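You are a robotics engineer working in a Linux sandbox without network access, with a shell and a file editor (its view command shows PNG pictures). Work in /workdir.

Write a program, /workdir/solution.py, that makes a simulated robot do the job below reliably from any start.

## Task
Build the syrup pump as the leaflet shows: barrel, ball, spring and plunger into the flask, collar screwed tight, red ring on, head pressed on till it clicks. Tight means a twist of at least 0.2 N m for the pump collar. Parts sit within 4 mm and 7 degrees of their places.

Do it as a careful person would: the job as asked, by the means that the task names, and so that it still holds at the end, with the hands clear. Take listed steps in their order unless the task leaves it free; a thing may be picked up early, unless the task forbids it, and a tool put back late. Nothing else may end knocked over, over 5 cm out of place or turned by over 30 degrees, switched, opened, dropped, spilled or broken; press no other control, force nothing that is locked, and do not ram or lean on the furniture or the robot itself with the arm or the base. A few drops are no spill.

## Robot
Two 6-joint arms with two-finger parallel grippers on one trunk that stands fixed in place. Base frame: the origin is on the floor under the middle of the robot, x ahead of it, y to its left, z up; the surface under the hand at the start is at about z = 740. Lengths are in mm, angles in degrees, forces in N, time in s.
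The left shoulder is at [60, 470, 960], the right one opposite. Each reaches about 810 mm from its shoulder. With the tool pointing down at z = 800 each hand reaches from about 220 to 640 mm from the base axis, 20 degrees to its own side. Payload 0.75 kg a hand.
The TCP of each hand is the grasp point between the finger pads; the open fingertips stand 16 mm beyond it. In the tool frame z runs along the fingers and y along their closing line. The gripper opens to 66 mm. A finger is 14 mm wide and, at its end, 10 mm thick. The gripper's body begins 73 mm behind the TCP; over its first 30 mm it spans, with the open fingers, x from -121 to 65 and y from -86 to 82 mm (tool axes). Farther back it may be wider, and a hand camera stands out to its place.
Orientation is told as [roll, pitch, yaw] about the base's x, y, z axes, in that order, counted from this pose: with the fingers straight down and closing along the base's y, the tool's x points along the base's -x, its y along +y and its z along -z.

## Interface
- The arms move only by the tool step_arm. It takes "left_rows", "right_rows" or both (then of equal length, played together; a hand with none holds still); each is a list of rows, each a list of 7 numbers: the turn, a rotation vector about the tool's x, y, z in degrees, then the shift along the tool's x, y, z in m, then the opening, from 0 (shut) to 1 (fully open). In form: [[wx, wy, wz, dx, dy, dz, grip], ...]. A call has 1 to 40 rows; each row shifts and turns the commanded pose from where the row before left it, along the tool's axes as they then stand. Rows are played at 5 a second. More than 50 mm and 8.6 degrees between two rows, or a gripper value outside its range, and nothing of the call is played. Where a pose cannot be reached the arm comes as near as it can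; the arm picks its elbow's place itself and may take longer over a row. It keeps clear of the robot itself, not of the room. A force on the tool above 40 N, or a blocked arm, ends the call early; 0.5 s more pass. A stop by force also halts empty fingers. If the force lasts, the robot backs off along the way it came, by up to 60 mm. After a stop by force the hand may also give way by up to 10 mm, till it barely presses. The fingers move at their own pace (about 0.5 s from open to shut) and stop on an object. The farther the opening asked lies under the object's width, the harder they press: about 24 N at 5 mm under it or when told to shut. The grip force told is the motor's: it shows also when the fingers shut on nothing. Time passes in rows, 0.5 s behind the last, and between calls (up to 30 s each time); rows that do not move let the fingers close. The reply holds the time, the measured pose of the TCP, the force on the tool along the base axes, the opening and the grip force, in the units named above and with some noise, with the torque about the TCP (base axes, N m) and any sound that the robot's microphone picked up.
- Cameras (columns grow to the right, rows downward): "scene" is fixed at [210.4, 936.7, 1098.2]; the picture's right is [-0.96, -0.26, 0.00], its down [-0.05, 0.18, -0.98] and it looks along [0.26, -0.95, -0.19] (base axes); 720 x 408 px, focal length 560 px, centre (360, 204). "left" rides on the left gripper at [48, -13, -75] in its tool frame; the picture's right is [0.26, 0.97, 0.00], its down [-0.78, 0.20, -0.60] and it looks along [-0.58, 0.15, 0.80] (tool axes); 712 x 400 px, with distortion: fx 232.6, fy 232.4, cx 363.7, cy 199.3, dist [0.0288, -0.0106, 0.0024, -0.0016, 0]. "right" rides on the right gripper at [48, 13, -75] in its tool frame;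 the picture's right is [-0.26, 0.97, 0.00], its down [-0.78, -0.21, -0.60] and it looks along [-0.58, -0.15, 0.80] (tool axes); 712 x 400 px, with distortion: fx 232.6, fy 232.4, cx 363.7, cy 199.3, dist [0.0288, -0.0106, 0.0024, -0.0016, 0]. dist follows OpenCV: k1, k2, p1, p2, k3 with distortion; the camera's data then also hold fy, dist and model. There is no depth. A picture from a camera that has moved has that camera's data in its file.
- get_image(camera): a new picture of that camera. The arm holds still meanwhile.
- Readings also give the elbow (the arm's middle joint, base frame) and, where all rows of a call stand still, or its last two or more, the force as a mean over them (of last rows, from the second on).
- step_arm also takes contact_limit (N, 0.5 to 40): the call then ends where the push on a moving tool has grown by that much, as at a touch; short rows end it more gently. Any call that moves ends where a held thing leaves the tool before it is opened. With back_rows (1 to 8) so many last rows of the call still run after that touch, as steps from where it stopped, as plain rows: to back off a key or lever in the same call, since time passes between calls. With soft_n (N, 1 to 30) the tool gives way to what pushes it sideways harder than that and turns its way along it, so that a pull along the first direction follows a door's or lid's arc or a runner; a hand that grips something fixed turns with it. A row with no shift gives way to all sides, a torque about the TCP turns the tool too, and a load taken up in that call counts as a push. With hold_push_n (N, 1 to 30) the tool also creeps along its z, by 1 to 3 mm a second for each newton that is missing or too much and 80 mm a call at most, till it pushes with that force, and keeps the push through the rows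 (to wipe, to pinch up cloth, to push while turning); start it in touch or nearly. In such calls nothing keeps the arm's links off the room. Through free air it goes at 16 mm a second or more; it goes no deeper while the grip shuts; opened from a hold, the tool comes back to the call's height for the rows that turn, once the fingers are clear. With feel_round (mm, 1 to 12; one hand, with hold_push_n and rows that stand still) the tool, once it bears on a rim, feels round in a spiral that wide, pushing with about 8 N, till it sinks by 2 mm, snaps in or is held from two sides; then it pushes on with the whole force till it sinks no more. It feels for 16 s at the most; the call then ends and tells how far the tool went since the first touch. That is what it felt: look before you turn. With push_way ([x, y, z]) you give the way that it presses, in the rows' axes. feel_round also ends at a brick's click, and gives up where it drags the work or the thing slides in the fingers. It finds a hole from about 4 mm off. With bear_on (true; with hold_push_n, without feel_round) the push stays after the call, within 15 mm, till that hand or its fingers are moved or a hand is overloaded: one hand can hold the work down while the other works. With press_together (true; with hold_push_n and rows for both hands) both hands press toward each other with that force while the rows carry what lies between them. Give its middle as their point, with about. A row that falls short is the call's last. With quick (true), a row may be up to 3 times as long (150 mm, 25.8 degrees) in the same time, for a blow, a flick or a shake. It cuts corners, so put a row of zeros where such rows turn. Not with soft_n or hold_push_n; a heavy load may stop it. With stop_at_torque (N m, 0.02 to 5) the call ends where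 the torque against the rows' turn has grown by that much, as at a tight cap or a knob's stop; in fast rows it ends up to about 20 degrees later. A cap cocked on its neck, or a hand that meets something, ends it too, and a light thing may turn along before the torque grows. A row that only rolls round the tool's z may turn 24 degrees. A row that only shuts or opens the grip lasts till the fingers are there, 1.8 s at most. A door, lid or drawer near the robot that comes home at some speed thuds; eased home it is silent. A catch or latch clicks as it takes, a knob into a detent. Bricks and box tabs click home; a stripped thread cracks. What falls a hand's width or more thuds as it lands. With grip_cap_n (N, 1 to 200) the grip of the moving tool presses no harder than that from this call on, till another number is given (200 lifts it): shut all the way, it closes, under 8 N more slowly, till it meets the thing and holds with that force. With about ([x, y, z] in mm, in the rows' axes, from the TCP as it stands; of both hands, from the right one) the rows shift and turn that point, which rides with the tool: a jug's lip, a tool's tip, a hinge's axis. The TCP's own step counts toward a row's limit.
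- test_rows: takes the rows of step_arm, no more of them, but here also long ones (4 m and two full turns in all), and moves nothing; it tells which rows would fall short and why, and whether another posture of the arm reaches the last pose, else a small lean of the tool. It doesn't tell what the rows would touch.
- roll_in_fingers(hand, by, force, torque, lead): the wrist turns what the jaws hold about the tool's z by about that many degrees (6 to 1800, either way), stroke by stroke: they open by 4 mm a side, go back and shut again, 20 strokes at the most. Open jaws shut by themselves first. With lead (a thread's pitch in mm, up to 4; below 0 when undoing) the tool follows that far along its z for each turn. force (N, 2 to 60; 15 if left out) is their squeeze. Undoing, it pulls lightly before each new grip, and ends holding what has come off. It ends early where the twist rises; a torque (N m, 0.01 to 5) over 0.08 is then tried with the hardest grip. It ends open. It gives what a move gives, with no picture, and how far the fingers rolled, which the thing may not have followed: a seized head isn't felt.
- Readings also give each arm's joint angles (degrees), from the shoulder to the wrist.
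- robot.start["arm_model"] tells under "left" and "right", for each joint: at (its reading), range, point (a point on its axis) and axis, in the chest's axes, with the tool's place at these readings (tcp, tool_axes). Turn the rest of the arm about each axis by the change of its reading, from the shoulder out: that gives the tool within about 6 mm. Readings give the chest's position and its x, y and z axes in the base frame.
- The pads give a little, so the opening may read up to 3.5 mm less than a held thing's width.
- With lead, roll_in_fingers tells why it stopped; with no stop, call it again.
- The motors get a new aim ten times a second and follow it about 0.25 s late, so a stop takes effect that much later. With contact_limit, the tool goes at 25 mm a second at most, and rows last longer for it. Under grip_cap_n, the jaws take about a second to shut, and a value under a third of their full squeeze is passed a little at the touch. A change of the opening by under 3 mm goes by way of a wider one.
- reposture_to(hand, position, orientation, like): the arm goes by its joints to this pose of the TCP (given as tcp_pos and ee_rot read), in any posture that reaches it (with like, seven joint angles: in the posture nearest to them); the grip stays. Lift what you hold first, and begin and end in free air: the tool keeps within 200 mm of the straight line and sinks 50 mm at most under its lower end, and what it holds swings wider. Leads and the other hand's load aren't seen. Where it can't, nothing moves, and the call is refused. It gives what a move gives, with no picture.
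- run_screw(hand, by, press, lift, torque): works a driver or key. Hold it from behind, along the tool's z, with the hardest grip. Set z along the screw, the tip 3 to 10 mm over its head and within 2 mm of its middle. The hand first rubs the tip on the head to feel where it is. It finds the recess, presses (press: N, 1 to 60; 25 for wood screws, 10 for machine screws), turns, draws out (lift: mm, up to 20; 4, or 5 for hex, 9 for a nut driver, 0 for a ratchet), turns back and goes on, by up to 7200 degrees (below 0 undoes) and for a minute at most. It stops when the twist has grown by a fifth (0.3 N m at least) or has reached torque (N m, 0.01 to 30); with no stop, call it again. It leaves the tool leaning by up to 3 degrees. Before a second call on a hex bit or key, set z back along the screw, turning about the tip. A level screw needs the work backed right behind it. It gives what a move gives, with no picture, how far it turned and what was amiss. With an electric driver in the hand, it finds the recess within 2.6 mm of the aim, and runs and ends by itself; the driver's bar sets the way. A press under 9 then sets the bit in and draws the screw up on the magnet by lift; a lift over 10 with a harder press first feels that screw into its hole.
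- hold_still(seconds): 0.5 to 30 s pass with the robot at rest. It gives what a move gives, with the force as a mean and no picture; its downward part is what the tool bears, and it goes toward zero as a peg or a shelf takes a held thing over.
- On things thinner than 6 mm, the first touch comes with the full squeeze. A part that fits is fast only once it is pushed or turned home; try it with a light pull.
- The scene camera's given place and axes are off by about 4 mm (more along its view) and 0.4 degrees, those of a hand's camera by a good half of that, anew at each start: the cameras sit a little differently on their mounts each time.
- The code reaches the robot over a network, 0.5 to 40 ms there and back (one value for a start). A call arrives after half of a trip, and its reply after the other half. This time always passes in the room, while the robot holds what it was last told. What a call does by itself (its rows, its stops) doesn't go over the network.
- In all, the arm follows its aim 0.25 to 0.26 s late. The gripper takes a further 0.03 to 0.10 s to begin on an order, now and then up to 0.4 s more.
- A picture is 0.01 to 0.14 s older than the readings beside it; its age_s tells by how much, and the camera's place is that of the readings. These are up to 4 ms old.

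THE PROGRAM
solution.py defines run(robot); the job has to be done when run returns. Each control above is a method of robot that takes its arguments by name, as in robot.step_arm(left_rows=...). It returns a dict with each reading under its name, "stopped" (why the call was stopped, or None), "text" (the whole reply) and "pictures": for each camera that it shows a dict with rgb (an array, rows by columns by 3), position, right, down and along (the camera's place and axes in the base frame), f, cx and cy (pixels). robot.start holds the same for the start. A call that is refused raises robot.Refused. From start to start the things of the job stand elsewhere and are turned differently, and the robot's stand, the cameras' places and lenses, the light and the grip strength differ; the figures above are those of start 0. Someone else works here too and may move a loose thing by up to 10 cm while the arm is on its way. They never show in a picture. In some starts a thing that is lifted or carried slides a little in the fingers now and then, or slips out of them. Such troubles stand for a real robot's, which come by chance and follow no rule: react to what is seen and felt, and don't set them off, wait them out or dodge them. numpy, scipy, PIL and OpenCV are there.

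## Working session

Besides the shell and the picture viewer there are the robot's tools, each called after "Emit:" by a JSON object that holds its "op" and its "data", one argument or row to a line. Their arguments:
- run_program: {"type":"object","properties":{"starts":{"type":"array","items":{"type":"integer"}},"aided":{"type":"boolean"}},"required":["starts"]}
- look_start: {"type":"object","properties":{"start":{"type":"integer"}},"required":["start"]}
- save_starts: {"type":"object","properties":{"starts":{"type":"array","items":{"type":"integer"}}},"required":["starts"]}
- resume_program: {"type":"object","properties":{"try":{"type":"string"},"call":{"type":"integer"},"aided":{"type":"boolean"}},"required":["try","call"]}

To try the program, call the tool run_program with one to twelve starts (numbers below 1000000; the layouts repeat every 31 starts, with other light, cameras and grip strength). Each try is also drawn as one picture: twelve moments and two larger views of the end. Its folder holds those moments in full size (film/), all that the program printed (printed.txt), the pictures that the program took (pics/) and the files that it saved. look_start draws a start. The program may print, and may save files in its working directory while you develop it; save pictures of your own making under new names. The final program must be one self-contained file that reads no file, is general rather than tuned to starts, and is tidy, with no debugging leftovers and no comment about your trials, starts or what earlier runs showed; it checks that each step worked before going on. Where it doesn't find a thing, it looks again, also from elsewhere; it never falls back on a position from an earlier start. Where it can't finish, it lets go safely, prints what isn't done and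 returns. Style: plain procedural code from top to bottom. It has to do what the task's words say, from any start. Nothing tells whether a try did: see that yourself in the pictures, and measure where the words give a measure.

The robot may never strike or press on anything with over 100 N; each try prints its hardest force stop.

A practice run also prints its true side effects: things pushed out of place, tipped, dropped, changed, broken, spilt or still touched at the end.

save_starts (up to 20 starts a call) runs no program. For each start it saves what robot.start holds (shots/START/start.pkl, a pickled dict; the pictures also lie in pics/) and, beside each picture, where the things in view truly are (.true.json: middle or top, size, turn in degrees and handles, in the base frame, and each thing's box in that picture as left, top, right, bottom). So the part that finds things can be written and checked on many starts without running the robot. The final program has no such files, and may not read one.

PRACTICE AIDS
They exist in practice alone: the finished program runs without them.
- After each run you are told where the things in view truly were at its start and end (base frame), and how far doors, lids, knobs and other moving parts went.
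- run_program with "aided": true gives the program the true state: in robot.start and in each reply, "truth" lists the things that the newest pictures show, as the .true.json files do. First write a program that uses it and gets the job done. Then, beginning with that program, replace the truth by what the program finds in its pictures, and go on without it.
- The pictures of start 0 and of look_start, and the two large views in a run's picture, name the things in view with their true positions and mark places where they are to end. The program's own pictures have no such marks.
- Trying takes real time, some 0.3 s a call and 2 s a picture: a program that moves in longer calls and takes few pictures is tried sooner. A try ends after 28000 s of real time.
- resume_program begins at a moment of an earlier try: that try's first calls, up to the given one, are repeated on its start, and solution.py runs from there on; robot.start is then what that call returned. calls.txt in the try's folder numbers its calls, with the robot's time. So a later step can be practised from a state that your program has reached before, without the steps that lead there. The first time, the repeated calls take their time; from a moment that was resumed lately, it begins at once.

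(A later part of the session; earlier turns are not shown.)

View /workdir/tmp/a.png

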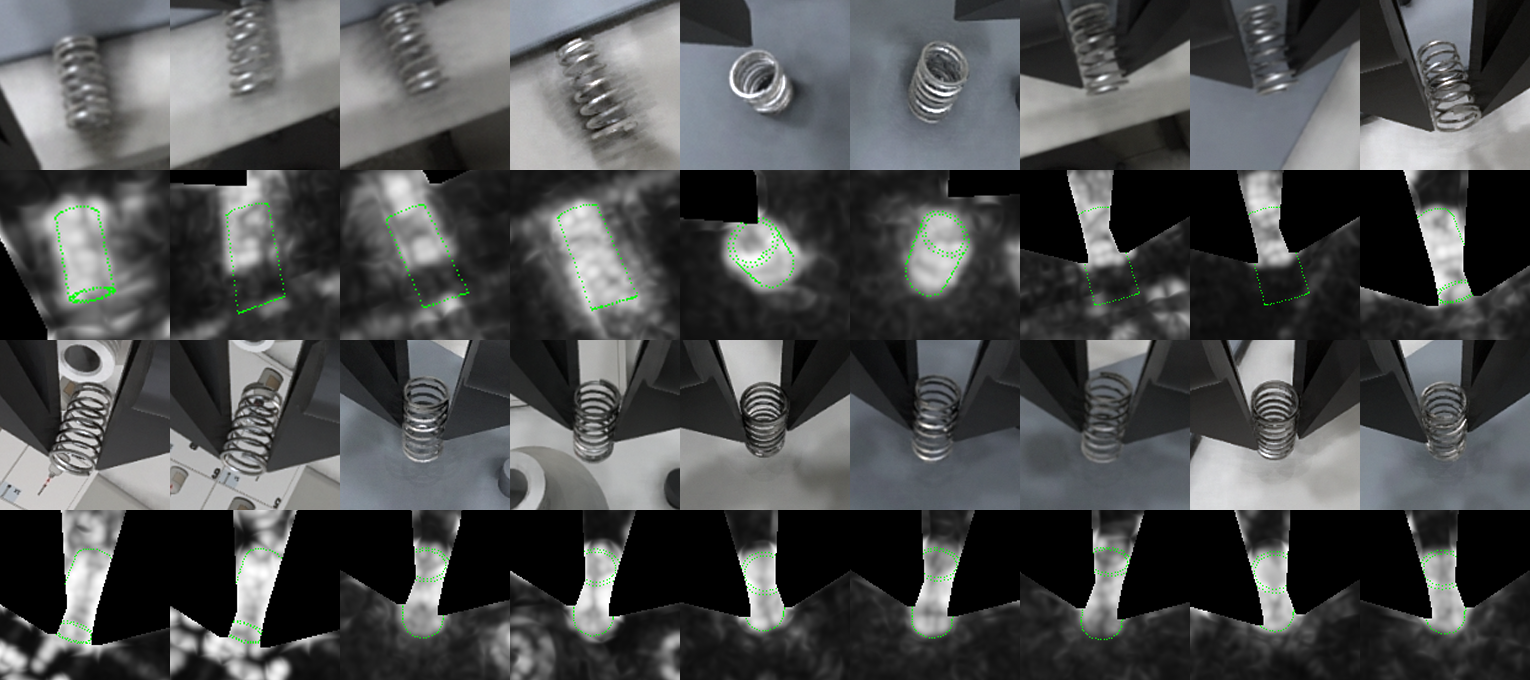

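```bash
cd /workdir; wc -l src/*.py dev_wrap.py devlib.py; cat build.sh; cat src/10_core.py src/15_shapes.py
```

```text
   363 src/10_core.py
    69 src/15_shapes.py
   176 src/20_camera.py
   117 src/30_calibrate.py
   168 src/40_outline.py
   103 src/50_room.py
   169 src/55_travel.py
   262 src/60_grasp.py
   222 src/65_find.py
   253 src/66_search.py
   118 src/70_handle.py
   292 src/80_build.py
    84 dev_wrap.py
    72 devlib.py
  2468 total
#!/bin/bash
# build.sh [extra files...] : development build
cat src/*.py "$@" dev_wrap.py > solution.py
python3 -m py_compile solution.py
"""Builds the syrup pump: barrel, ball, spring, plunger, collar, ring and head go onto the flask.

Lengths are in mm, angles in degrees. A pose is a pair (place, axes) in the base frame.
"""
import cv2
import numpy as np
from scipy import ndimage
from scipy.spatial.transform import Rotation

HANDS = ("left", "right")
SIDE = {"left": 1, "right": -1}
OTHER = {"left": "right", "right": "left"}
UP = np.array([0.0, 0.0, 1.0])
TABLE_Z, BOARD_Z = 740.0, 748.0
FULL_OPEN = 66.0

STATE = {}


class Trouble(Exception):
    """A step did not work out; it can be tried again."""


class Hopeless(Exception):
    """The job can't be finished."""


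# ---------------------------------------------------------------- geometry

def unit(v):
    v = np.asarray(v, float)
    return v / (np.linalg.norm(v, axis=-1, keepdims=True) + 1e-12)


def turn(vector):
    return Rotation.from_rotvec(vector, degrees=True).as_matrix()


def turn_of(axes):
    return Rotation.from_matrix(axes).as_rotvec(degrees=True)


def about_y(angle):
    c, s = np.cos(np.radians(angle)), np.sin(np.radians(angle))
    return np.array([[c, 0, s], [0, 1, 0], [-s, 0, c]])


def about_z(angle):
    c, s = np.cos(np.radians(angle)), np.sin(np.radians(angle))
    return np.array([[c, -s, 0], [s, c, 0], [0, 0, 1]])


def heading(angle):
    return about_z(angle)[:, 0]


def bearing(v):
    return np.degrees(np.arctan2(v[1], v[0]))


def wrap(angle):
    return (angle + 180) % 360 - 180


def angle_between(a, b):
    return np.degrees(np.arccos(np.clip(unit(a) @ unit(b), -1, 1)))


def frame_on(axis):
    """Axes whose z is the given direction."""
    z = unit(axis)
    x = unit(np.cross([0, 1, 0] if abs(z[1]) < 0.9 else [1, 0, 0], z))
    return np.column_stack([x, np.cross(z, x), z])


def circle(count):
    angles = np.linspace(0, 2 * np.pi, count, endpoint=False)
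    return np.column_stack([np.cos(angles), np.sin(angles), 0 * angles])


def chain(outer, inner):
    return outer[0] + outer[1] @ inner[0], outer[1] @ inner[1]


def relative(outer, pose):
    return (pose[0] - outer[0]) @ outer[1], outer[1].T @ pose[1]


def carry(pose, points):
    return pose[0] + np.asarray(points, float) @ pose[1].T


def moved(pose, shift):
    return pose[0] + shift, pose[1]


def spun(pose, point, angle):
    """The pose turned about the upright line through the point."""
    return point + about_z(angle) @ (pose[0] - point), about_z(angle) @ pose[1]


def best_of(entries, count=1):
    """The entries with the highest first values."""
    return sorted(entries, key=lambda entry: -entry[0])[:count]


def cheapest_first(entries):
    return sorted(entries, key=lambda entry: entry[0])


def solve(misfit, x, spread, scale, rounds=4, noise=0.5):
    """Robust least squares. The unknowns are expected at zero, give or take their spread.

    Returns the unknowns, the misfits left and the unknowns' covariance.
    """
    x, spread = np.array(x, float), np.array(spread, float)
    for _ in range(rounds):
        errors = misfit(x)
        slopes = np.array([(misfit(x + 1e-3 * step) - errors) * 1e3 for step in np.eye(len(x))])
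        step = np.zeros(len(x))
        for _ in range(4):
            weighted = slopes / (1 + ((errors + step @ slopes) / scale) ** 2) / noise ** 2
            normal = weighted @ slopes.T + np.diag(spread ** -2)
            step = -np.linalg.solve(normal, weighted @ errors + x / spread ** 2)
        x = x + step
    return x, misfit(x), np.linalg.inv(normal)


# ---------------------------------------------------------------- the arms' kinematics

UPPER_ARM = np.array([59.55, 0.0, 300.0])
FOREARM, WRIST_TO_TCP = 300.0, 199.8
TOOL_DOWN = np.diag([-1.0, 1.0, -1.0])
JOINT_LOW = np.array([-60, -60, 20, -160, 14, -168])
JOINT_HIGH = np.array([130, 69.5, 160, 160, 120, 168])
JOINT_GIVE = np.array([0.6, 0.25, 0.25, 1, 1, 2])  # degrees for each N m


def shoulder(hand):
    return np.array([60.0, 470.0 * SIDE[hand], 960.0])


def links(hand, q):
    """The elbow, the wrist, the tool's axes and the six joint axes."""
    s = SIDE[hand]
    waist = about_z(-s * q[0])
    fore = waist @ about_y(q[1] + q[2])
    rolled = fore @ about_z(-s * q[3])
    tool = rolled @ about_y(q[4]) @ about_z(-s * q[5])
    elbow = shoulder(hand) + waist @ about_y(q[1]) @ UPPER_ARM
    axes = np.array([-s * UP, waist[:, 1], waist[:, 1], -s * fore[:, 2], rolled[:, 1], -s * tool[:, 2]])
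    return elbow, elbow + FOREARM * fore[:, 2], tool, axes


def forward(hand, q):
    _, wrist, tool, _ = links(hand, q)
    return wrist + WRIST_TO_TCP * tool[:, 2], tool


def inverse(hand, place, axes):
    """The joint angles for a pose; out of reach, those of the stretched arm."""
    s = SIDE[hand]
    wrist = place - WRIST_TO_TCP * axes[:, 2] - shoulder(hand)
    upper = np.linalg.norm(UPPER_ARM)
    crook = np.arctan2(UPPER_ARM[0], UPPER_ARM[2])
    bend = np.arccos(np.clip((wrist @ wrist - upper ** 2 - FOREARM ** 2) / (2 * upper * FOREARM), -1, 1))
    lean = np.arctan2(np.hypot(*wrist[:2]), wrist[2])
    lean -= np.arctan2(FOREARM * np.sin(bend), upper + FOREARM * np.cos(bend))
    q = np.degrees([-s * np.arctan2(wrist[1], wrist[0]), lean - crook, bend + crook])
    m = (about_z(-s * q[0]) @ about_y(q[1] + q[2])).T @ axes
    return np.r_[q, np.degrees([-s * np.arctan2(m[1, 2], m[0, 2]), np.arccos(np.clip(m[2, 2], -1, 1)),
                                -s * np.arctan2(m[2, 1], -m[2, 0])])]


def weight_torque(hand, q):
    """The torque of the arm's own weight on each joint, N m."""
    elbow, wrist, tool, axes = links(hand, q)
    base = shoulder(hand)
    points = np.array([base, base, elbow, wrist, wrist, wrist])
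    centres = np.array([(base + elbow) / 2, 0.45 * elbow + 0.55 * wrist, wrist + tool @ [-10, 0, 90]])
    carried = np.array([[0.8, 0.7, 0.9]] * 2 + [[0, 0.7, 0.9]] + [[0, 0, 0.9]] * 3)
    moment = carried @ centres - carried.sum(1)[:, None] * points
    return 0.00981 * (moment[:, 0] * axes[:, 1] - moment[:, 1] * axes[:, 0])


def joint_error(hand, q):
    """What the joints truly stand beyond their readings."""
    arm = STATE[hand]
    return arm["offsets"] + arm["flex"] * (weight_torque(hand, q) - [0, 7, 3.8, 0, 0, 0])


def true_pose(hand, q):
    return forward(hand, q + joint_error(hand, q))


def joints_for(hand, place, axes):
    """The readings at which the tool truly has this pose."""
    q = inverse(hand, place, axes)
    return q - joint_error(hand, q)


def joint_margin(q):
    return min((q - JOINT_LOW).min(), (JOINT_HIGH - q).min())


def sag_and_drag(hand, q):
    """How far each joint hangs beyond its command, and how far friction makes it trail."""
    load = weight_torque(hand, q)
    sag = load * [0, 0.158, 0.145, 0.4, 0.2, 0] - [0, 0, 0, 0, 0.04, 0]
    return sag, np.array([0.29, 0.1 + 0.087 * abs(load[1]), 0.47, 0.2, 0.15, 0.3])


# ---------------------------------------------------------------- moving

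def take_reply(reply):
    STATE["reply"] = reply
    for hand in HANDS:
        axes = Rotation.from_euler("xyz", reply[hand + "_ee_rot"], degrees=True).as_matrix() @ TOOL_DOWN
        STATE[hand]["q"] = inverse(hand, np.array(reply[hand + "_tcp_pos"], float), axes)
        STATE[hand]["width"] = reply[hand + "_grip_width"]
    return reply


def begin(robot):
    STATE.clear()
    STATE.update({"robot": robot, "things": {}, "built": [], "unchecked": [], "ruled_out": [], "last place": {},
                  "board": np.zeros(3), "leaflet": None})
    for hand in HANDS:
        STATE[hand] = {"offsets": np.zeros(6), "flex": np.zeros(6), "mount": np.zeros(6), "grip": FULL_OPEN,
                       "holds": None, "rows": 0, "first picture": robot.start["pictures"][hand]}
    take_reply(robot.start)
    for hand in HANDS:
        STATE[hand]["command"] = STATE[hand]["q"].copy()


def tool_pose(hand):
    return true_pose(hand, STATE[hand]["q"])


def play(hand, commands):
    """Sends joint commands, one a row. Returns why the arm was stopped, if it was."""
    arm = STATE[hand]
    rows = []
    place, axes = forward(hand, arm["command"])
    for q in commands:
        goal, goal_axes = forward(hand, q)
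        spin = turn_of(axes.T @ goal_axes)
        count = int(max(np.linalg.norm(goal - place) / 48, np.linalg.norm(spin) / 8.4)) + 1
        for k in range(count):
            shift = (axes @ turn(spin * k / count)).T @ (goal - place) / count / 1000
            rows.append([float(v) for v in (*(spin / count), *shift, arm["grip"] / FULL_OPEN)])
        place, axes = goal, goal_axes
    arm["command"], arm["rows"] = np.array(commands[-1]), arm["rows"] + len(rows)
    for k in range(0, len(rows), 40):
        reply = take_reply(STATE["robot"].step_arm(**{hand + "_rows": rows[k:k + 40]}))
        if reply["stopped"] or "out of reach" in reply["text"]:
            lose_command(hand)
            return reply["stopped"] or "out of reach"
    return None


def lose_command(hand):
    """After a move that the robot steered itself, the command is only known roughly."""
    arm = STATE[hand]
    arm["command"] = arm["q"] - sag_and_drag(hand, arm["q"])[0]
    arm["rows"] = np.inf


def renew_command(hand):
    """In free air, gives the arm an absolute command at the place where it stands: the sum of many rows drifts."""
    arm = STATE[hand]
    command = arm["q"] - sag_and_drag(hand, arm["q"])[0]
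    place, axes = forward(hand, command)
    angles = Rotation.from_matrix(axes @ TOOL_DOWN).as_euler("xyz", degrees=True)
    try:
        take_reply(STATE["robot"].reposture_to(hand=hand, position=place.tolist(), orientation=angles.tolist(),
                                               like=np.insert(command, 2, 0).tolist()))
    except STATE["robot"].Refused:
        return
    arm["command"], arm["rows"] = command, 0


def follow(hand, path):
    """Leads the joints along a list of readings, making up for sag and friction."""
    commands, last, way = [], STATE[hand]["q"].copy(), np.zeros(6)
    for q in path:
        shifted = abs(q - last) > 0.08
        way[shifted] = np.sign(q - last)[shifted]
        last[shifted] = q[shifted]
        sag, drag = sag_and_drag(hand, q)
        commands.append(q - sag + way * drag)
    return play(hand, commands)


def joint_path(hand, start, goal, step=35.0):
    """Readings along a move by the joints, gentle at its ends."""
    rough = [forward(hand, start + (goal - start) * t) for t in np.linspace(0, 1, 7)]
    length = sum(max(np.linalg.norm(b[0] - a[0]) / step, np.linalg.norm(turn_of(a[1].T @ b[1])) / 7)
                 for a, b in zip(rough, rough[1:]))
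    shares = np.cumsum([0.5] + [1.0] * int(length) + [0.5, 0.2])
    return [start + (goal - start) * t for t in shares / shares[-1]]


def straight_path(hand, start, goal, step=10.0):
    """Readings along a straight move between two true poses."""
    spin = turn_of(start[1].T @ goal[1])
    count = int(max(np.linalg.norm(goal[0] - start[0]) / step, np.linalg.norm(spin) / 5)) + 1
    return [joints_for(hand, start[0] + (goal[0] - start[0]) * t, start[1] @ turn(spin * t))
            for t in np.arange(1, count + 1) / count]


def move_straight(hand, pose, step):
    stopped = follow(hand, straight_path(hand, tool_pose(hand), pose, step))
    if stopped:
        raise Trouble(f"the {hand} arm was stopped: {stopped}")


def joint_levers(hand, q, point):
    """How a point that rides with the tool moves for a degree at each joint."""
    here = carry(true_pose(hand, q), point)
    return np.column_stack([(carry(true_pose(hand, q + 0.01 * e), point) - here) * 100 for e in np.eye(6)])


def settle(hand, pose, point=(0, 0, 10), level=0.8, height=1.5, tries=8):
    """Works a point of the tool to where this pose has it, against friction. Returns what is left to go."""
    arm = STATE[hand]
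    goal, aim = joints_for(hand, *pose), carry(pose, point)
    extra = np.zeros(6)
    for _ in range(tries):
        miss = aim - carry(tool_pose(hand), point)
        if np.hypot(*miss[:2]) < level and abs(miss[2]) < height or np.linalg.norm(miss) > 12:
            break
        step = np.where(abs(goal - arm["q"]) > [0.35, 0.6, 0.7, 1.2, 1.2, 1.0], goal - arm["q"], 0)
        levers = joint_levers(hand, arm["q"], point)
        weights = np.array([1, 1, 1 if abs(miss[2]) > height else 0.1])
        freedom = np.array([0.15, 0.5 if abs(miss[2]) > height else 0.02, 0.15, 1, 1, 0.01])
        scaled = weights[:, None] * levers * freedom
        step += freedom * np.linalg.solve(scaled.T @ scaled + 0.1 * np.eye(6), scaled.T @ (weights * (miss - levers @ step)))
        way = np.sign(step) * (abs(step) * np.linalg.norm(levers, axis=0) > 0.25) + np.sign(step) * (abs(step) > 0.9)
        way = np.sign(way)
        extra = np.where(way * extra > 0, extra, 0)
        sag, drag = sag_and_drag(hand, arm["q"])
        wanted = arm["q"] + step
        if play(hand, [np.where(way != 0, wanted - sag + [0.8, 0.8, 0.8, 0.5, 0.5, 0.8] * way * drag + extra, arm["command"])]):
            break
        extra = np.clip(extra + 0.7 * (wanted - arm["q"]) * (way != 0), -0.6, 0.6)
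    return aim - carry(tool_pose(hand), point)


def bearing_down(hand, q, force):
    """The command that makes the tool press down with about this force while it stands at these readings."""
    sag, drag = sag_and_drag(hand, q)
    torque = -force * np.degrees(joint_levers(hand, q, (0, 0, 10))[2]) / 1000
    return q - sag + JOINT_GIVE * torque + drag * np.sign(torque) * [0, 1, 1, 0, 0, 0] * min(force / 4, 1)


def set_grip(hand, width):
    arm = STATE[hand]
    arm["grip"] = float(np.clip(width, 0, FULL_OPEN))
    play(hand, [arm["command"]] * 2)
    if arm["grip"] > 0 and abs(arm["width"] - arm["grip"]) > 2:
        play(hand, [arm["command"]] * 2)
    return arm["width"]


# ---------------------------------------------------------------- the parts' shapes

def turned(*corners):
    """A solid turned about z, from the corners (radius, height) of its section, counter-clockwise."""
    return np.array(corners, float), (np.zeros(3), np.eye(3))


def rod(start, end, radius):
    along = np.subtract(end, start)
    length = np.linalg.norm(along)
    return turned((0, 0), (radius, 0), (radius, length), (0, length))[0], (np.array(start, float), frame_on(along))


SHAPES = {
    "flask": [turned((0, 0), (47.5, 0), (47.5, 98), (45.1, 108), (37.5, 119), (16.7, 132), (16.7, 150), (12.5, 150),
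                     (12.5, 100), (0, 100))],
    "barrel": [turned((0, 0), (4, 0), (4, 60), (11.75, 68), (11.75, 135), (16, 135), (16, 138), (10.4, 138),
                      (9, 136.5), (9, 72), (0, 72))],
    "ball": [turned(*[(6 * np.sin(a), 6 - 6 * np.cos(a)) for a in np.linspace(0, np.pi, 13)])],
    "spring": [turned((6.3, 0), (7.6, 0), (7.6, 30), (6.3, 30))],
    "plunger": [turned((0, 0), (8.5, 0), (8.5, 10.5), (5, 10.5), (5, 73), (4, 74), (0, 74))],
    "collar": [turned((18, 0), (21.5, 0), (21.5, 20), (5.65, 20), (5.65, 17), (18, 17))],
    "ring": [turned((5.7, 0), (11, 0), (11, 13), (5.7, 13))],
    "head": [turned((5.3, 0), (11, 0), (11, 17), (16, 17), (16, 27), (14, 29), (0, 29), (0, 12), (5.3, 12)),
             rod((14, 0, 21.5), (47, 0, 20.8), 3.75), rod((46, 0, 21.3), (52.5, 0, 10.3), 3.7)],
}
HEIGHT = {name: solids[0][0][:, 1].max() for name, solids in SHAPES.items()}


def solids_of(name, pose):
    return [(profile, chain(pose, local)) for profile, local in SHAPES[name]]


def middle_of(name, pose):
    return carry(pose, (0, 0, HEIGHT[name] / 2))


def inside_profile(profile, r, z):
    a, b = profile, np.roll(profile, -1, 0)
    a, b = a[a[:, 1] != b[:, 1]], b[a[:, 1] != b[:, 1]]
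    share = (z[..., None] - a[:, 1]) / (b[:, 1] - a[:, 1])
    return ((share >= 0) & (share < 1) & (r[..., None] < a[:, 0] + share * (b[:, 0] - a[:, 0]))).sum(-1) % 2 == 1


def distance_to(solid, points):
    """How far each point is from the solid; below zero inside it."""
    profile, (place, axes) = solid
    local = (points - place) @ axes
    spots = np.column_stack([np.hypot(local[:, 0], local[:, 1]), local[:, 2]])
    steps = np.roll(profile, -1, 0) - profile
    offsets = spots[:, None] - profile
    shares = np.clip((offsets * steps).sum(2) / (steps * steps).sum(1), 0, 1)
    distance = np.linalg.norm(offsets - shares[..., None] * steps, axis=2).min(1)
    return np.where(inside_profile(profile, *spots.T), -distance, distance)


def surface_points(solids, spacing):
    points = []
    for profile, pose in solids:
        for a, b in zip(profile, np.roll(profile, -1, 0)):
            for r, z in np.linspace(a, b, int(np.linalg.norm(b - a) / spacing) + 1, endpoint=False):
                points.append(carry(pose, r * circle(4 * int(np.ceil(1.6 * r / spacing)) or 1) + z * UP))
    return np.vstack(points)


SURFACE = {name: surface_points(solids, 1.5) for name, solids in SHAPES.items()}
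```

```bash
cd /workdir; cat src/20_camera.py src/30_calibrate.py
```

```text
# ---------------------------------------------------------------- the hand cameras

LEFT_CAMERA_PLACE = np.array([47.8, -12.7, -74.85])
LEFT_CAMERA_AXES = Rotation.from_matrix(np.array([[0.2558, 0.9667, 0.0], [-0.776, 0.2054, -0.5965],
                                                  [-0.5766, 0.1526, 0.8026]]).T).as_matrix()
PACKING = 8000


def camera_in_tool(hand):
    mirror = np.array([1, SIDE[hand], 1])
    axes = mirror[:, None] * LEFT_CAMERA_AXES * [SIDE[hand], 1, 1]
    mount = STATE[hand]["mount"]
    return LEFT_CAMERA_PLACE * mirror + mount[:3], turn(mount[3:]) @ axes


def camera_pose(hand, q):
    place, axes = true_pose(hand, q)
    offset, twist = camera_in_tool(hand)
    return place + axes @ offset, axes @ twist


def project(view, points, pose=None):
    place, axes = view["pose"] if pose is None else pose
    lens = view["lens"]
    seen = (np.asarray(points, float) - place) @ axes
    depth = np.maximum(seen[..., 2], 0.01)
    x, y = seen[..., 0] / depth, seen[..., 1] / depth
    k1, k2, p1, p2 = lens["dist"][:4]
    r2 = np.minimum(x * x + y * y, 4.2)
    gain = 1 + k1 * r2 + k2 * r2 * r2
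    near = r2 < 4.2
    return np.stack([lens["f"] * (x * gain + near * (2 * p1 * x * y + p2 * (r2 + 2 * x * x))) + lens["cx"],
                     lens["fy"] * (y * gain + near * (p1 * (r2 + 2 * y * y) + 2 * p2 * x * y)) + lens["cy"]], -1)


def rays(view, pixels):
    """Directions of pixels in the camera's own axes."""
    lens = view["lens"]
    pixels = np.asarray(pixels, float)
    a, b = (pixels[..., 0] - lens["cx"]) / lens["f"], (pixels[..., 1] - lens["cy"]) / lens["fy"]
    k1, k2, p1, p2 = lens["dist"][:4]
    x, y = a, b
    for _ in range(8):
        r2 = np.minimum(x * x + y * y, 4.2)
        gain = 1 + k1 * r2 + k2 * r2 * r2
        x, y = (a - 2 * p1 * x * y - p2 * (r2 + 2 * x * x)) / gain, (b - p1 * (r2 + 2 * y * y) - 2 * p2 * x * y) / gain
    return np.stack([x, y, np.ones_like(x)], -1)


def on_plane(pose, directions, height):
    d = directions @ pose[1].T
    return pose[0] + d * ((height - pose[0][2]) / np.minimum(d[..., 2], -1e-3))[..., None]


def packed(image):
    """A picture with values between -4 and 4, in a form that takes little memory."""
    return np.round(image * PACKING).astype(np.int16)


def sample(image, pixels):
    """The picture's values at these pixels; zero outside it."""
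    flat = np.clip(np.asarray(pixels, np.float32).reshape(-1, 2), -9999, 9999)
    padded = np.zeros(((len(flat) // 1024 + 1) * 1024, 2), np.float32)
    padded[:len(flat)] = flat
    values = cv2.remap(image, padded.reshape(-1, 1024, 2), None, cv2.INTER_LINEAR, borderMode=cv2.BORDER_CONSTANT)
    values = values.astype(np.float32) / (PACKING if image.dtype == np.int16 else 1)
    return values.reshape((-1,) + image.shape[2:])[:len(flat)].reshape(np.shape(pixels)[:-1] + image.shape[2:])


def blur(image, sigma):
    return cv2.GaussianBlur(image.astype(np.float32), (0, 0), sigma)


def make_view(hand, picture):
    arm = STATE[hand]
    return {"hand": hand, "rgb": np.array(picture["rgb"], np.uint8), "q": arm["q"].copy(), "width": arm["width"],
            "lens": {key: picture[key] for key in ("f", "fy", "cx", "cy", "dist")}, "pose": camera_pose(hand, arm["q"]),
            "load": solids_of(arm["holds"], arm["in_hand"]) if arm["holds"] else []}


def blank_view(hand):
    """What the hand's camera could see as the fingers stand, in the tool's axes and with no picture."""
    view = make_view(hand, STATE[hand]["first picture"])
    free_of_fingers(view)
    return dict(view, pose=camera_in_tool(hand))


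def look(hand):
    return make_view(hand, STATE["robot"].get_image(camera=hand)["pictures"][hand])


# One finger in the tool's axes, y counted from its pad: the corners of the tip, and the far ends of the
# two long edges that the camera sees. FINGER_PIECES are convex pieces that together cover the finger.
FINGER_EDGES = np.array([[8.77, 0.33, 17.34], [-1.13, -0.08, 16.29], [20.04, 26.13, -39.86], [-28.84, 7.68, -60.23]])
FINGER_PIECES = [np.vstack([FINGER_EDGES, [19, 8, -60]]),
                 np.array([[17.2 + 10.5 * np.cos(a), y, -49 + 10.5 * np.sin(a)]
                           for a in np.radians(np.arange(-90, 91, 30)) for y in (6.5, 27.5)]),
                 np.array([[x, y, z] for x, z in ((19.7, -48), (19.7, -75), (-29, -60), (-29, -72)) for y in (7, 27.5)])]


def on_finger(points, width, side):
    return (points + [0, width / 2, 0]) * [1, side, 1]


def fill_hull(mask, pixels, value):
    corners = cv2.convexHull(np.clip(pixels * 16, -60000, 60000).astype(np.int32))
    cv2.fillConvexPoly(mask, corners, value, shift=4)


def blot_out(mask, view, points, pose):
    """Sets the mask to zero where a camera at this pose sees the hull of the points."""
    points = points[(points - pose[0]) @ pose[1][:, 2] > 15]
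    if len(points) > 2:
        fill_hull(mask, project(view, points, pose), 0)


def blot_out_solids(mask, view, solids, pose):
    for profile, frame in solids:
        rings = carry(frame, profile[:, :1, None] * circle(16) + profile[:, 1:, None] * UP)
        for pair in zip(rings, np.roll(rings, -1, 0)):
            blot_out(mask, view, np.vstack(pair), pose)


def free_of_fingers(view):
    """1 where the picture shows something other than the hand's own fingers and what they hold."""
    if "free" not in view:
        mask, pose = np.ones(view["rgb"].shape[:2], np.uint8), camera_in_tool(view["hand"])
        for side in (-1, 1):
            for piece in FINGER_PIECES:
                fill_hull(mask, project(view, on_finger(piece, view["width"], side), pose), 0)
        blot_out_solids(mask, view, view["load"], pose)
        view["free"] = cv2.erode(mask, np.ones((7, 7)), borderValue=1)
    return view["free"]


def table_colour(view):
    if "white" not in view:
        rows, columns = view["rgb"].shape[:2]
        grid = np.stack(np.meshgrid(np.arange(4, columns, 8), np.arange(4, rows, 8)), -1).reshape(-1, 2)
        x, y, _ = on_plane(view["pose"], rays(view, grid), TABLE_Z).T
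        free = sample(free_of_fingers(view), grid) > 0.5
        table = free & (x > 240) & (x < 740) & (y > -400) & (y < 480)
        colours = sample(view["rgb"], grid[table if table.sum() > 60 else free])
        light = colours.sum(1)
        low, high = np.percentile(light, [82, 96])
        view["white"] = np.median(colours[(light >= low) & (light <= high)], 0) + 0.1
    return view["white"]


def whitened(view):
    return view["rgb"] / table_colour(view)


def step_along(image, pixels, normals, reach, sign=1):
    """Looks along each normal for the steepest rise (sign -1: fall, 0: either). Returns offsets and heights."""
    spots = np.arange(-reach - 1.5, reach + 1.6, 0.5)
    values = sample(image, pixels[:, None] + normals[:, None] * spots[None, :, None])
    rise = values[:, 4:] - values[:, :-4]
    if rise.ndim == 3:
        rise = np.linalg.norm(rise, axis=2) / np.sqrt(3)
    else:
        sign = np.broadcast_to(sign, len(pixels))[:, None]
        rise = np.where(sign == 0, abs(rise), rise * sign)
    rows = np.arange(len(pixels))
    best = (rise[:, 1:-1] * (1 - 0.4 * (spots[3:-3] / reach) ** 2)).argmax(1) + 1
    before, peak, after = rise[rows, best - 1], rise[rows, best], rise[rows, best + 1]
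    fine = np.clip(0.25 * (before - after) / np.minimum(before - 2 * peak + after, -1e-6), -0.5, 0.5)
    return spots[best + 2] + fine, np.where((peak >= before) & (peak >= after), peak, 0)


def normals_of(view, points, tangents, pose=None):
    pixels = project(view, points, pose)
    along = unit(project(view, points + 0.1 * tangents, pose) - pixels)
    return pixels, np.column_stack([-along[:, 1], along[:, 0]])


# ---------------------------------------------------------------- calibration

BOARD_HALF = np.array([160.0, 135.0])
USUAL_FLEX = np.array([0, 0.01, 0.08, 0, 0.05, 0])


def finger_outline(width):
    points, tangents = [], []
    for side in (-1, 1):
        for a, b, shares in ((0, 2, np.linspace(0.08, 0.6, 10)), (1, 0, np.linspace(0.25, 0.75, 4)),
                             (3, 1, np.linspace(0.15, 0.95, 12))):
            edge = FINGER_EDGES[b] - FINGER_EDGES[a]
            points.append(on_finger(FINGER_EDGES[a] + shares[:, None] * edge, width, side))
            tangents.append(np.tile(-side * unit(edge) * [1, side, 1], (len(shares), 1)))
    return np.vstack(points), np.vstack(tangents)


def calibrate_mount(hand, views):
    """Finds how the camera sits on the hand from the outline of the open fingers."""
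    arm = STATE[hand]
    greys = [blur(view["rgb"].mean(2), 0.6) for view in views]
    for reach in (16, 10, 6, 3, 2):
        marks = []
        for view, grey in zip(views, greys):
            points, tangents = finger_outline(view["width"])
            pixels, normals = normals_of(view, points, tangents, camera_in_tool(hand))
            light = np.percentile(grey[:120], 75)
            offsets, heights = step_along(np.minimum(grey, 0.5 * light) if reach > 3 else grey, pixels, normals, reach)
            good = heights > 0.1 * light
            marks.append((view, points[good], (pixels + normals * offsets[:, None])[good], normals[good]))

        def misfit(mount):
            arm["mount"] = mount
            pose = camera_in_tool(hand)
            return np.concatenate([((project(view, points, pose) - seen) * normals).sum(1)
                                   for view, points, seen, normals in marks])

        arm["mount"] = solve(misfit, arm["mount"], [4, 4, 4, 0.35, 0.35, 0.35], max(0.4, reach / 6), 2)[0]


def board_colour(view):
    """True where the picture has the blue-grey of the parts board."""
    white = blur(whitened(view), 1.2) + 0.02
    tint = np.log(white[..., 2] / white[..., 0])
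    return (tint > 0.065) & (tint < 0.3) & (white[..., 1] > 0.3) & (white[..., 1] < 0.95) & (free_of_fingers(view) > 0)


def board_rim(view):
    """Pixels at which the board meets the lighter table, with their outward normals."""
    mask = cv2.morphologyEx(board_colour(view).astype(np.uint8), cv2.MORPH_OPEN, np.ones((5, 5)))
    contours = [c[:, 0].astype(float) for c in cv2.findContours(mask, cv2.RETR_EXTERNAL, cv2.CHAIN_APPROX_NONE)[0]
                if cv2.contourArea(c) > 800]
    if not contours:
        return np.zeros((0, 2)), np.zeros((0, 2))
    pixels = np.vstack([c[::5] for c in contours])
    along = unit(np.vstack([(np.roll(c, -7, 0) - np.roll(c, 7, 0))[::5] for c in contours]))
    normals = np.column_stack([-along[:, 1], along[:, 0]])
    red = blur(whitened(view)[..., 0], 0.7)
    offsets, heights = step_along(red, pixels, normals, 4)
    pixels = pixels + normals * offsets[:, None]
    good = (heights > 0.08) & (sample(red, pixels + 4 * normals) > 1.12 * sample(red, pixels - 4 * normals))
    for way in (-5, 5):
        good &= sample(free_of_fingers(view), pixels + way * normals) > 0.99
    return pixels[good], normals[good]


def rough_board(views):
    xs, ys = np.arange(180, 760, 4.0), np.arange(-460, 240, 4.0)
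    grid = np.stack(np.meshgrid(xs, ys, [BOARD_Z], indexing="ij"), -1)[:, :, 0]
    votes = sum(2 * sample(board_colour(view).astype(np.float32), project(view, grid))
                - sample(free_of_fingers(view), project(view, grid)) for view in views)
    fit = ndimage.uniform_filter(np.clip(votes / 2, -1, 1), (BOARD_HALF / 2).astype(int), mode="constant", cval=-1)
    i, j = np.unravel_index(fit.argmax(), fit.shape)
    return np.array([xs[i], ys[j], 0.0]) if fit.max() > 0.2 else None


def rim_misfit(pose, directions, nudged):
    """How far, in pixels, the seen rim lies off the nearest side of the board."""
    board = STATE["board"]
    axes = about_z(board[2])[:2, :2]
    eye = (pose[0][:2] - board[:2]) @ axes
    rows = np.arange(len(directions))
    spots = (on_plane(pose, directions, BOARD_Z)[:, :2] - board[:2]) @ axes
    outward = (on_plane(pose, nudged, BOARD_Z)[:, :2] - board[:2]) @ axes - spots
    axis = (abs(abs(spots) - BOARD_HALF)).argmin(1)
    side = np.sign(spots[rows, axis])
    facing = side * eye[axis] > BOARD_HALF[axis]
    deeper = (pose[0][2] - TABLE_Z) / (pose[0][2] - BOARD_Z)
    place = eye[axis] + (spots[rows, axis] - eye[axis]) * np.where(facing, deeper, 1)
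    return (side * place - BOARD_HALF[axis]) / np.maximum(side * outward[rows, axis], 0.5)


def calibrate_joints(views):
    """Finds the joints' errors and the board's place that make all views of its rim agree. Returns whether they do."""
    for view in views:
        view["pose"] = camera_pose(view["hand"], view["q"])
    board = rough_board(views)
    if board is None:
        return False
    rims = [(view, rays(view, pixels), rays(view, pixels + normals))
            for view in views for pixels, normals in [board_rim(view)] if len(pixels)]
    spread = np.r_[np.tile([1, 0.7, 0.7, 2.5, 1.5, 2.5, 0.05, 0.1, 0.1, 0.1, 0.5], 2), 100, 100, 10]

    def misfit(x):
        for hand, part in zip(HANDS, (x[:10], x[11:21])):
            STATE[hand]["offsets"], STATE[hand]["flex"] = part[:6], np.r_[0, part[6:], 0] + USUAL_FLEX
        STATE["board"] = board + x[22:]
        return np.concatenate([rim_misfit(camera_pose(view["hand"], view["q"]), seen, nudged)
                               + x[10 if view["hand"] == "left" else 21] for view, seen, nudged in rims])

    x = np.zeros(len(spread))
    for scale in (12, 4, 1.2, 0.5):
        x, errors, _ = solve(misfit, x, spread, scale, 3, max(scale, 1.5))
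    for view in views:
        view["pose"] = camera_pose(view["hand"], view["q"])
    return np.median(abs(errors)) < 1.5
```

```bash
cd /workdir; cat src/40_outline.py src/50_room.py
```

```text
# ---------------------------------------------------------------- fitting outlines to pictures

def hidden_by(solid, points, eye):
    """Whether the solid stands between each point and the eye."""
    profile, (place, axes) = solid
    points, eye = (points - place) @ axes, (eye - place) @ axes
    way = unit(eye - points)
    flat = (way[:, :2] ** 2).sum(1) + 1e-9
    middle = -(points[:, :2] * way[:, :2]).sum(1) / flat
    half = np.sqrt(np.maximum(middle ** 2 - ((points[:, :2] ** 2).sum(1) - profile[:, 0].max() ** 2) / flat, 0))
    ends = np.sort(([profile[:, 1].min(), profile[:, 1].max()] - points[:, 2:]) / (way[:, 2:] + 1e-9), 1)
    first = np.maximum(np.maximum(middle - half, ends[:, 0]), 0)
    last = np.minimum(np.minimum(middle + half, ends[:, 1]), np.linalg.norm(eye - points, axis=1))
    hidden = last > first
    if not hidden.any():
        return hidden
    steps = first[hidden, None] + (last - first)[hidden, None] * np.linspace(0.02, 0.98, 25)
    spots = points[hidden, None] + way[hidden, None] * steps[..., None]
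    hidden[hidden] = inside_profile(profile, np.hypot(spots[..., 0], spots[..., 1]), spots[..., 2]).any(1)
    return hidden


def solid_edges(solid, eye, spacing):
    """Points, tangents and outward directions on those rims and contours of a solid that face the eye."""
    profile, pose = solid
    eye = (eye - pose[0]) @ pose[1]
    steps = np.roll(profile, -1, 0) - profile
    along = unit(steps)
    normals = along[:, ::-1] * [1, -1]
    far = np.hypot(*eye[:2]) + 1e-6
    level = (normals * (profile - [0, eye[2]])).sum(1)
    rows = []
    for k, (r, z) in enumerate(profile):
        if r > 0.01:
            count = int(2 * np.pi * r / spacing) + 6
            angles = (np.arange(count) + 0.5) * 2 * np.pi / count
            before, after = (normals[j, 0] * far * np.cos(angles) > level[j] for j in (k - 1, k))
            convex = normals[k - 1] @ along[k] < 0
            sharp = along[k - 1] @ along[k] < 0.8
            lift = unit(normals[k - 1] + normals[k])
            rows += [(r, z, a, *lift, 0, 0, 1) for a in angles[((before ^ after) & convex) | (before & after & sharp)]]
        if abs(level[k]) < normals[k, 0] * far:
            count = int(np.linalg.norm(steps[k]) / spacing + 0.7)
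            angle = np.arccos(level[k] / (normals[k, 0] * far))
            rows += [(*(profile[k] + (j + 0.5) / count * steps[k]), side * angle, *normals[k], *along[k], 0)
                     for j in range(count) for side in (-1, 1)]
    r, z, angle, lift_r, lift_z, along_r, along_z, round_about = np.array(rows).reshape(-1, 8).T[..., None]
    angle = angle + np.arctan2(eye[1], eye[0])
    out = np.hstack([np.cos(angle), np.sin(angle), 0 * angle])
    return (carry(pose, r * out + z * UP), (along_r * out + along_z * UP + round_about * np.cross(UP, out)) @ pose[1].T,
            (lift_r * out + lift_z * UP) @ pose[1].T)


def edges_seen(view, solids, blockers=(), spacing=2.5, anywhere=False):
    """Points and tangents on the edges that this view shows of the solids; spacing is in pixels.

    With anywhere, edges outside the picture or behind the fingers are kept.
    """
    eye = view["pose"][0]
    step = spacing * max(np.linalg.norm(eye - solids[0][1][0]), 80) / view["lens"]["f"]
    points, tangents, lifts = (np.vstack(part) for part in zip(*[solid_edges(solid, eye, step) for solid in solids]))
    seen = (sample(free_of_fingers(view), project(view, points)) > 0.99) | anywhere
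    for solid in [*solids, *blockers]:
        seen[seen] = ~hidden_by(solid, (points + 0.15 * lifts)[seen], eye)
    return points[seen], tangents[seen]


def edge_picture(view):
    """The picture on a scale on which steps in dark and in light places count alike."""
    if "edges" not in view:
        view["edges"] = packed(blur(np.sqrt(np.minimum(whitened(view), 9) + 0.02), 0.6))
    return view["edges"]


def fit_pose(views, solids_at, spread, reaches=(5, 3, 2, 1.5), start=None, blockers=(), looseness=0.3):
    """Moves solids till their edges lie on those in the pictures.

    solids_at(x) gives the solids for unknowns x, which are expected at zero give or take their spread.
    Each camera may be off its place by about looseness. Returns x, the share of edges met and x's covariance.
    """
    size = len(spread)
    spread = np.r_[spread, [looseness] * 3 * len(views)]
    x = np.r_[np.zeros(size) if start is None else start, np.zeros(3 * len(views))]
    for reach in reaches:
        marks, wanted, solids = [], 0, solids_at(x[:size])
        for k, view in enumerate(views):
            pose = moved(view["pose"], x[size + 3 * k:][:3])
            points, tangents = edges_seen(view, solids, blockers)
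            wanted += len(points)
            if len(points):
                pixels, normals = normals_of(view, points, tangents, pose)
                offsets, heights = step_along(edge_picture(view), pixels, normals, reach)
                owners = np.argmin([abs(distance_to(solid, points)) for solid in solids], 0)
                for j, (_, frame) in enumerate(solids):
                    good = (heights > 0.02) & (owners == j)
                    marks.append((k, j, (points[good] - frame[0]) @ frame[1],
                                  (pixels + normals * offsets[:, None])[good], normals[good]))
        if wanted < 10:
            return x[:size], 0.0, np.diag(spread[:size] ** 2)

        def misfit(x):
            solids = solids_at(x[:size])
            return np.concatenate([((project(views[k], carry(solids[j][1], local) - x[size + 3 * k:][:3]) - seen)
                                    * normals).sum(1) for k, j, local, seen, normals in marks])

        x, errors, covariance = solve(misfit, x, spread, reach / 4, 1, max(reach / 2, 1))
    return x[:size], (abs(errors) < 0.7).sum() / wanted, covariance[:size, :size]


def nudged(pose, x, pivot):
    """The pose shifted by x[:3] and turned by x[3:6] about the point of its axis at the height pivot."""
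    axes = turn(x[3:6]) @ pose[1]
    return pose[0] + x[:3] + pivot * (pose[1] - axes)[:, 2], axes


def slopes_of(view):
    return [cv2.Sobel(edge_picture(view), cv2.CV_32F, *order, scale=1 / (8 * PACKING)) for order in ((1, 0), (0, 1))]


def edge_field(view, sigma, pixels):
    """At each pixel the direction of its edge (as a doubled angle, shorter if faint) and whether it can be seen."""
    step = int(sigma)
    if sigma not in view:
        across, down = slopes_of(view)
        field = np.dstack([(across * across - down * down).mean(2), (2 * across * down).mean(2)])
        slope = np.sqrt(np.linalg.norm(field, axis=2, keepdims=True))
        free = free_of_fingers(view)[..., None]
        view[sigma] = packed(blur(np.dstack([free * field / (slope * (slope + 0.015) + 1e-9), free]), sigma)[::step, ::step])
    return sample(view[sigma], pixels / step)


def agreement(views, edges_of, shifts, sigma):
    """For each shift, how well the pictures bear out the edges that edges_of(view) gives: 0 not at all, 1 fully."""
    votes, count = np.zeros(len(shifts)), 20.0
    for view in views:
        points, tangents = edges_of(view)
        if len(points):
            x, y = normals_of(view, points, tangents)[1].T
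            field = edge_field(view, sigma, project(view, points + shifts[:, None]))
            votes, count = votes + field[..., 0] @ (x * x - y * y) + field[..., 1] @ (2 * x * y), count + field[..., 2].sum(1)
    return votes / count


def shifts_within(reach, step):
    """A grid of shifts; reach is how far it goes along each axis."""
    lines = [step * np.arange(-int(limit / step), int(limit / step) + 1) for limit in reach]
    return np.stack(np.meshgrid(*lines, indexing="ij"), -1).reshape(-1, 3)


def coil_edges(pose, count):
    """Points and tangents that run round the spring as its coils do."""
    angles, heights = 2.4 * np.arange(count), np.linspace(1, 29, count)
    outward = np.column_stack([np.cos(angles), np.sin(angles), 0 * angles])
    return carry(pose, 7 * outward + np.outer(heights, UP)), np.cross(UP, outward) @ pose[1].T


def best_shift(views, solids, shifts, sigma, blockers=(), toll=0.0):
    """The agreement at the shift of the solids that the pictures bear out best, less a toll a mm, and that shift."""
    def edges_of(view):
        points, tangents = edges_seen(view, solids, blockers, 2 * sigma, True)
        if solids[0][0] is SHAPES["spring"][0][0]:
            return [np.vstack(pair) for pair in zip((points, tangents), coil_edges(solids[0][1], len(points)))]
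        return points, tangents

    scores = agreement(views, edges_of, shifts, sigma) - toll * np.linalg.norm(shifts, axis=1)
    return scores.max(), shifts[scores.argmax()]


# ---------------------------------------------------------------- keeping clear of things

HOLDERS = ((105, 5, 13, 8), (105, -75, 8, 45), (20, 40, 4.5, 11), (-100, 5, 4.5, 11), (-100, -75, 6.5, 12))
LEAFLET_HALF_WIDTH, LEAFLET_DEPTH, LEAFLET_HEIGHT = 210.0, 198.0, 267.0
LEAFLET_SLOPE = np.array([0.5, 0.0, 0.866])
STAND_FRONT, STAND_TOP, TABLE_FRONT = 190.0, 850.0, 220.0


def box_points(low, high, spacing):
    lines = [np.linspace(a, b, int((b - a) / spacing) + 2) for a, b in zip(low, high)]
    grid = np.stack(np.meshgrid(*lines), -1).reshape(-1, 3)
    return grid[((grid == low) | (grid == high)).any(1)]


def finger_points():
    points = []
    for z in (17, 13, 8, 2, -5, -13, -22, -31, -40, -50, -62, -73):
        low = np.interp(z, [-60, 17], [-29, -1.5])
        high = np.interp(z, [-73, -58, -43, -38, 17], [20, 28, 28, 20, 9])
        inner, outer = np.interp(z, [-60, 17], [7, 0]), np.interp(z, [-40, 17], [27.5, 4])
        points += [(x, y, z) for x in np.linspace(low, high, 3 if z > 0 else 4) for y in (inner, outer)]
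    return np.array(points)


FINGER_POINTS = finger_points()
BODY_POINTS = np.vstack([box_points((-29, -80, -106), (24, 80, -74), 18), box_points((-116, -30, -130), (-70, 30, -92), 20),
                         box_points((-28, -28, -215), (28, 28, -120), 28)])
CAMERA_POINTS = box_points((42, -23, -93), (63, -4, -73), 11)


def board_pose():
    return np.r_[STATE["board"][:2], BOARD_Z], about_z(STATE["board"][2])


def past_board_edge(points):
    place, axes = board_pose()
    return (abs(((points - place) @ axes)[..., :2]) - BOARD_HALF).max(-1)


def floor_under(points):
    return np.where(past_board_edge(points) < 0, BOARD_Z, TABLE_Z)


def holders():
    return [rod(*carry(board_pose(), [(x, y, 0), (x, y, height)]), radius) for x, y, radius, height in HOLDERS]


def standing_solids(but=()):
    return holders() + [solid for name, pose in STATE["things"].items() if name not in but
                        for solid in solids_of(name, pose)]


def leaflet_distance(points):
    if STATE["leaflet"] is None:
        return np.full(len(points), 100.0)
    place, axes = STATE["leaflet"]
    x, y, z = ((points - place) @ axes).T
    front = z * LEAFLET_SLOPE[0] - x * LEAFLET_SLOPE[2]
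    return np.max([front, abs(y) - LEAFLET_HALF_WIDTH, z - LEAFLET_HEIGHT, x - LEAFLET_DEPTH], 0)


def floor_distance(points):
    return np.minimum(points[:, 2] - TABLE_Z, np.maximum(points[:, 2] - BOARD_Z, past_board_edge(points)))


def gap_to(solids, points, radii=0.0, enough=30.0):
    """The least distance from balls round these points to the solids, as far as it is under enough."""
    radii = np.broadcast_to(radii, len(points))
    for solid in solids:
        profile, (place, axes) = solid
        middle = profile[:, 1].max() / 2
        near = np.linalg.norm(points - place - middle * axes[:, 2], axis=1) - radii \
            < np.hypot(profile[:, 0].max(), middle) + enough
        if near.any():
            enough = min(enough, (distance_to(solid, points[near]) - radii[near]).min())
    return enough


def hand_points(hand, width):
    """Balls that cover the hand, the fingers' first, in the tool's axes, with their radii."""
    fingers = np.vstack([on_finger(FINGER_POINTS, width, side) for side in (-1, 1)])
    body = np.vstack([BODY_POINTS, CAMERA_POINTS * [1, SIDE[hand], 1]])
    return np.vstack([fingers, body]), np.repeat([0.0, 3.0], [len(fingers), len(body)])


def arm_points(hand, q, width):
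    """Balls that cover the hand and the forearm, with their radii."""
    elbow, wrist, axes, _ = links(hand, q + joint_error(hand, q))
    points, radii = hand_points(hand, width)
    points = carry((wrist + WRIST_TO_TCP * axes[:, 2], axes), points)
    return np.vstack([points, np.linspace(wrist, elbow, 9)]), np.r_[radii, np.full(9, 40.0)]


def arm_gaps(hand, q, width, solids, load=None):
    """How far the arm, with the points of its load, is from the things, and how far from the table."""
    points, radii = arm_points(hand, q, width)
    if load is not None:
        points, radii = np.vstack([points, carry(true_pose(hand, q), load)]), np.r_[radii, np.zeros(len(load))]
    stand = np.maximum(points[:, 0] - STAND_FRONT, points[:, 2] - STAND_TOP)
    room = (np.minimum(leaflet_distance(points) - 8, stand) - radii).min()
    return gap_to(solids, points, radii, min(room, 30.0)), (floor_distance(points) - radii).min()
```

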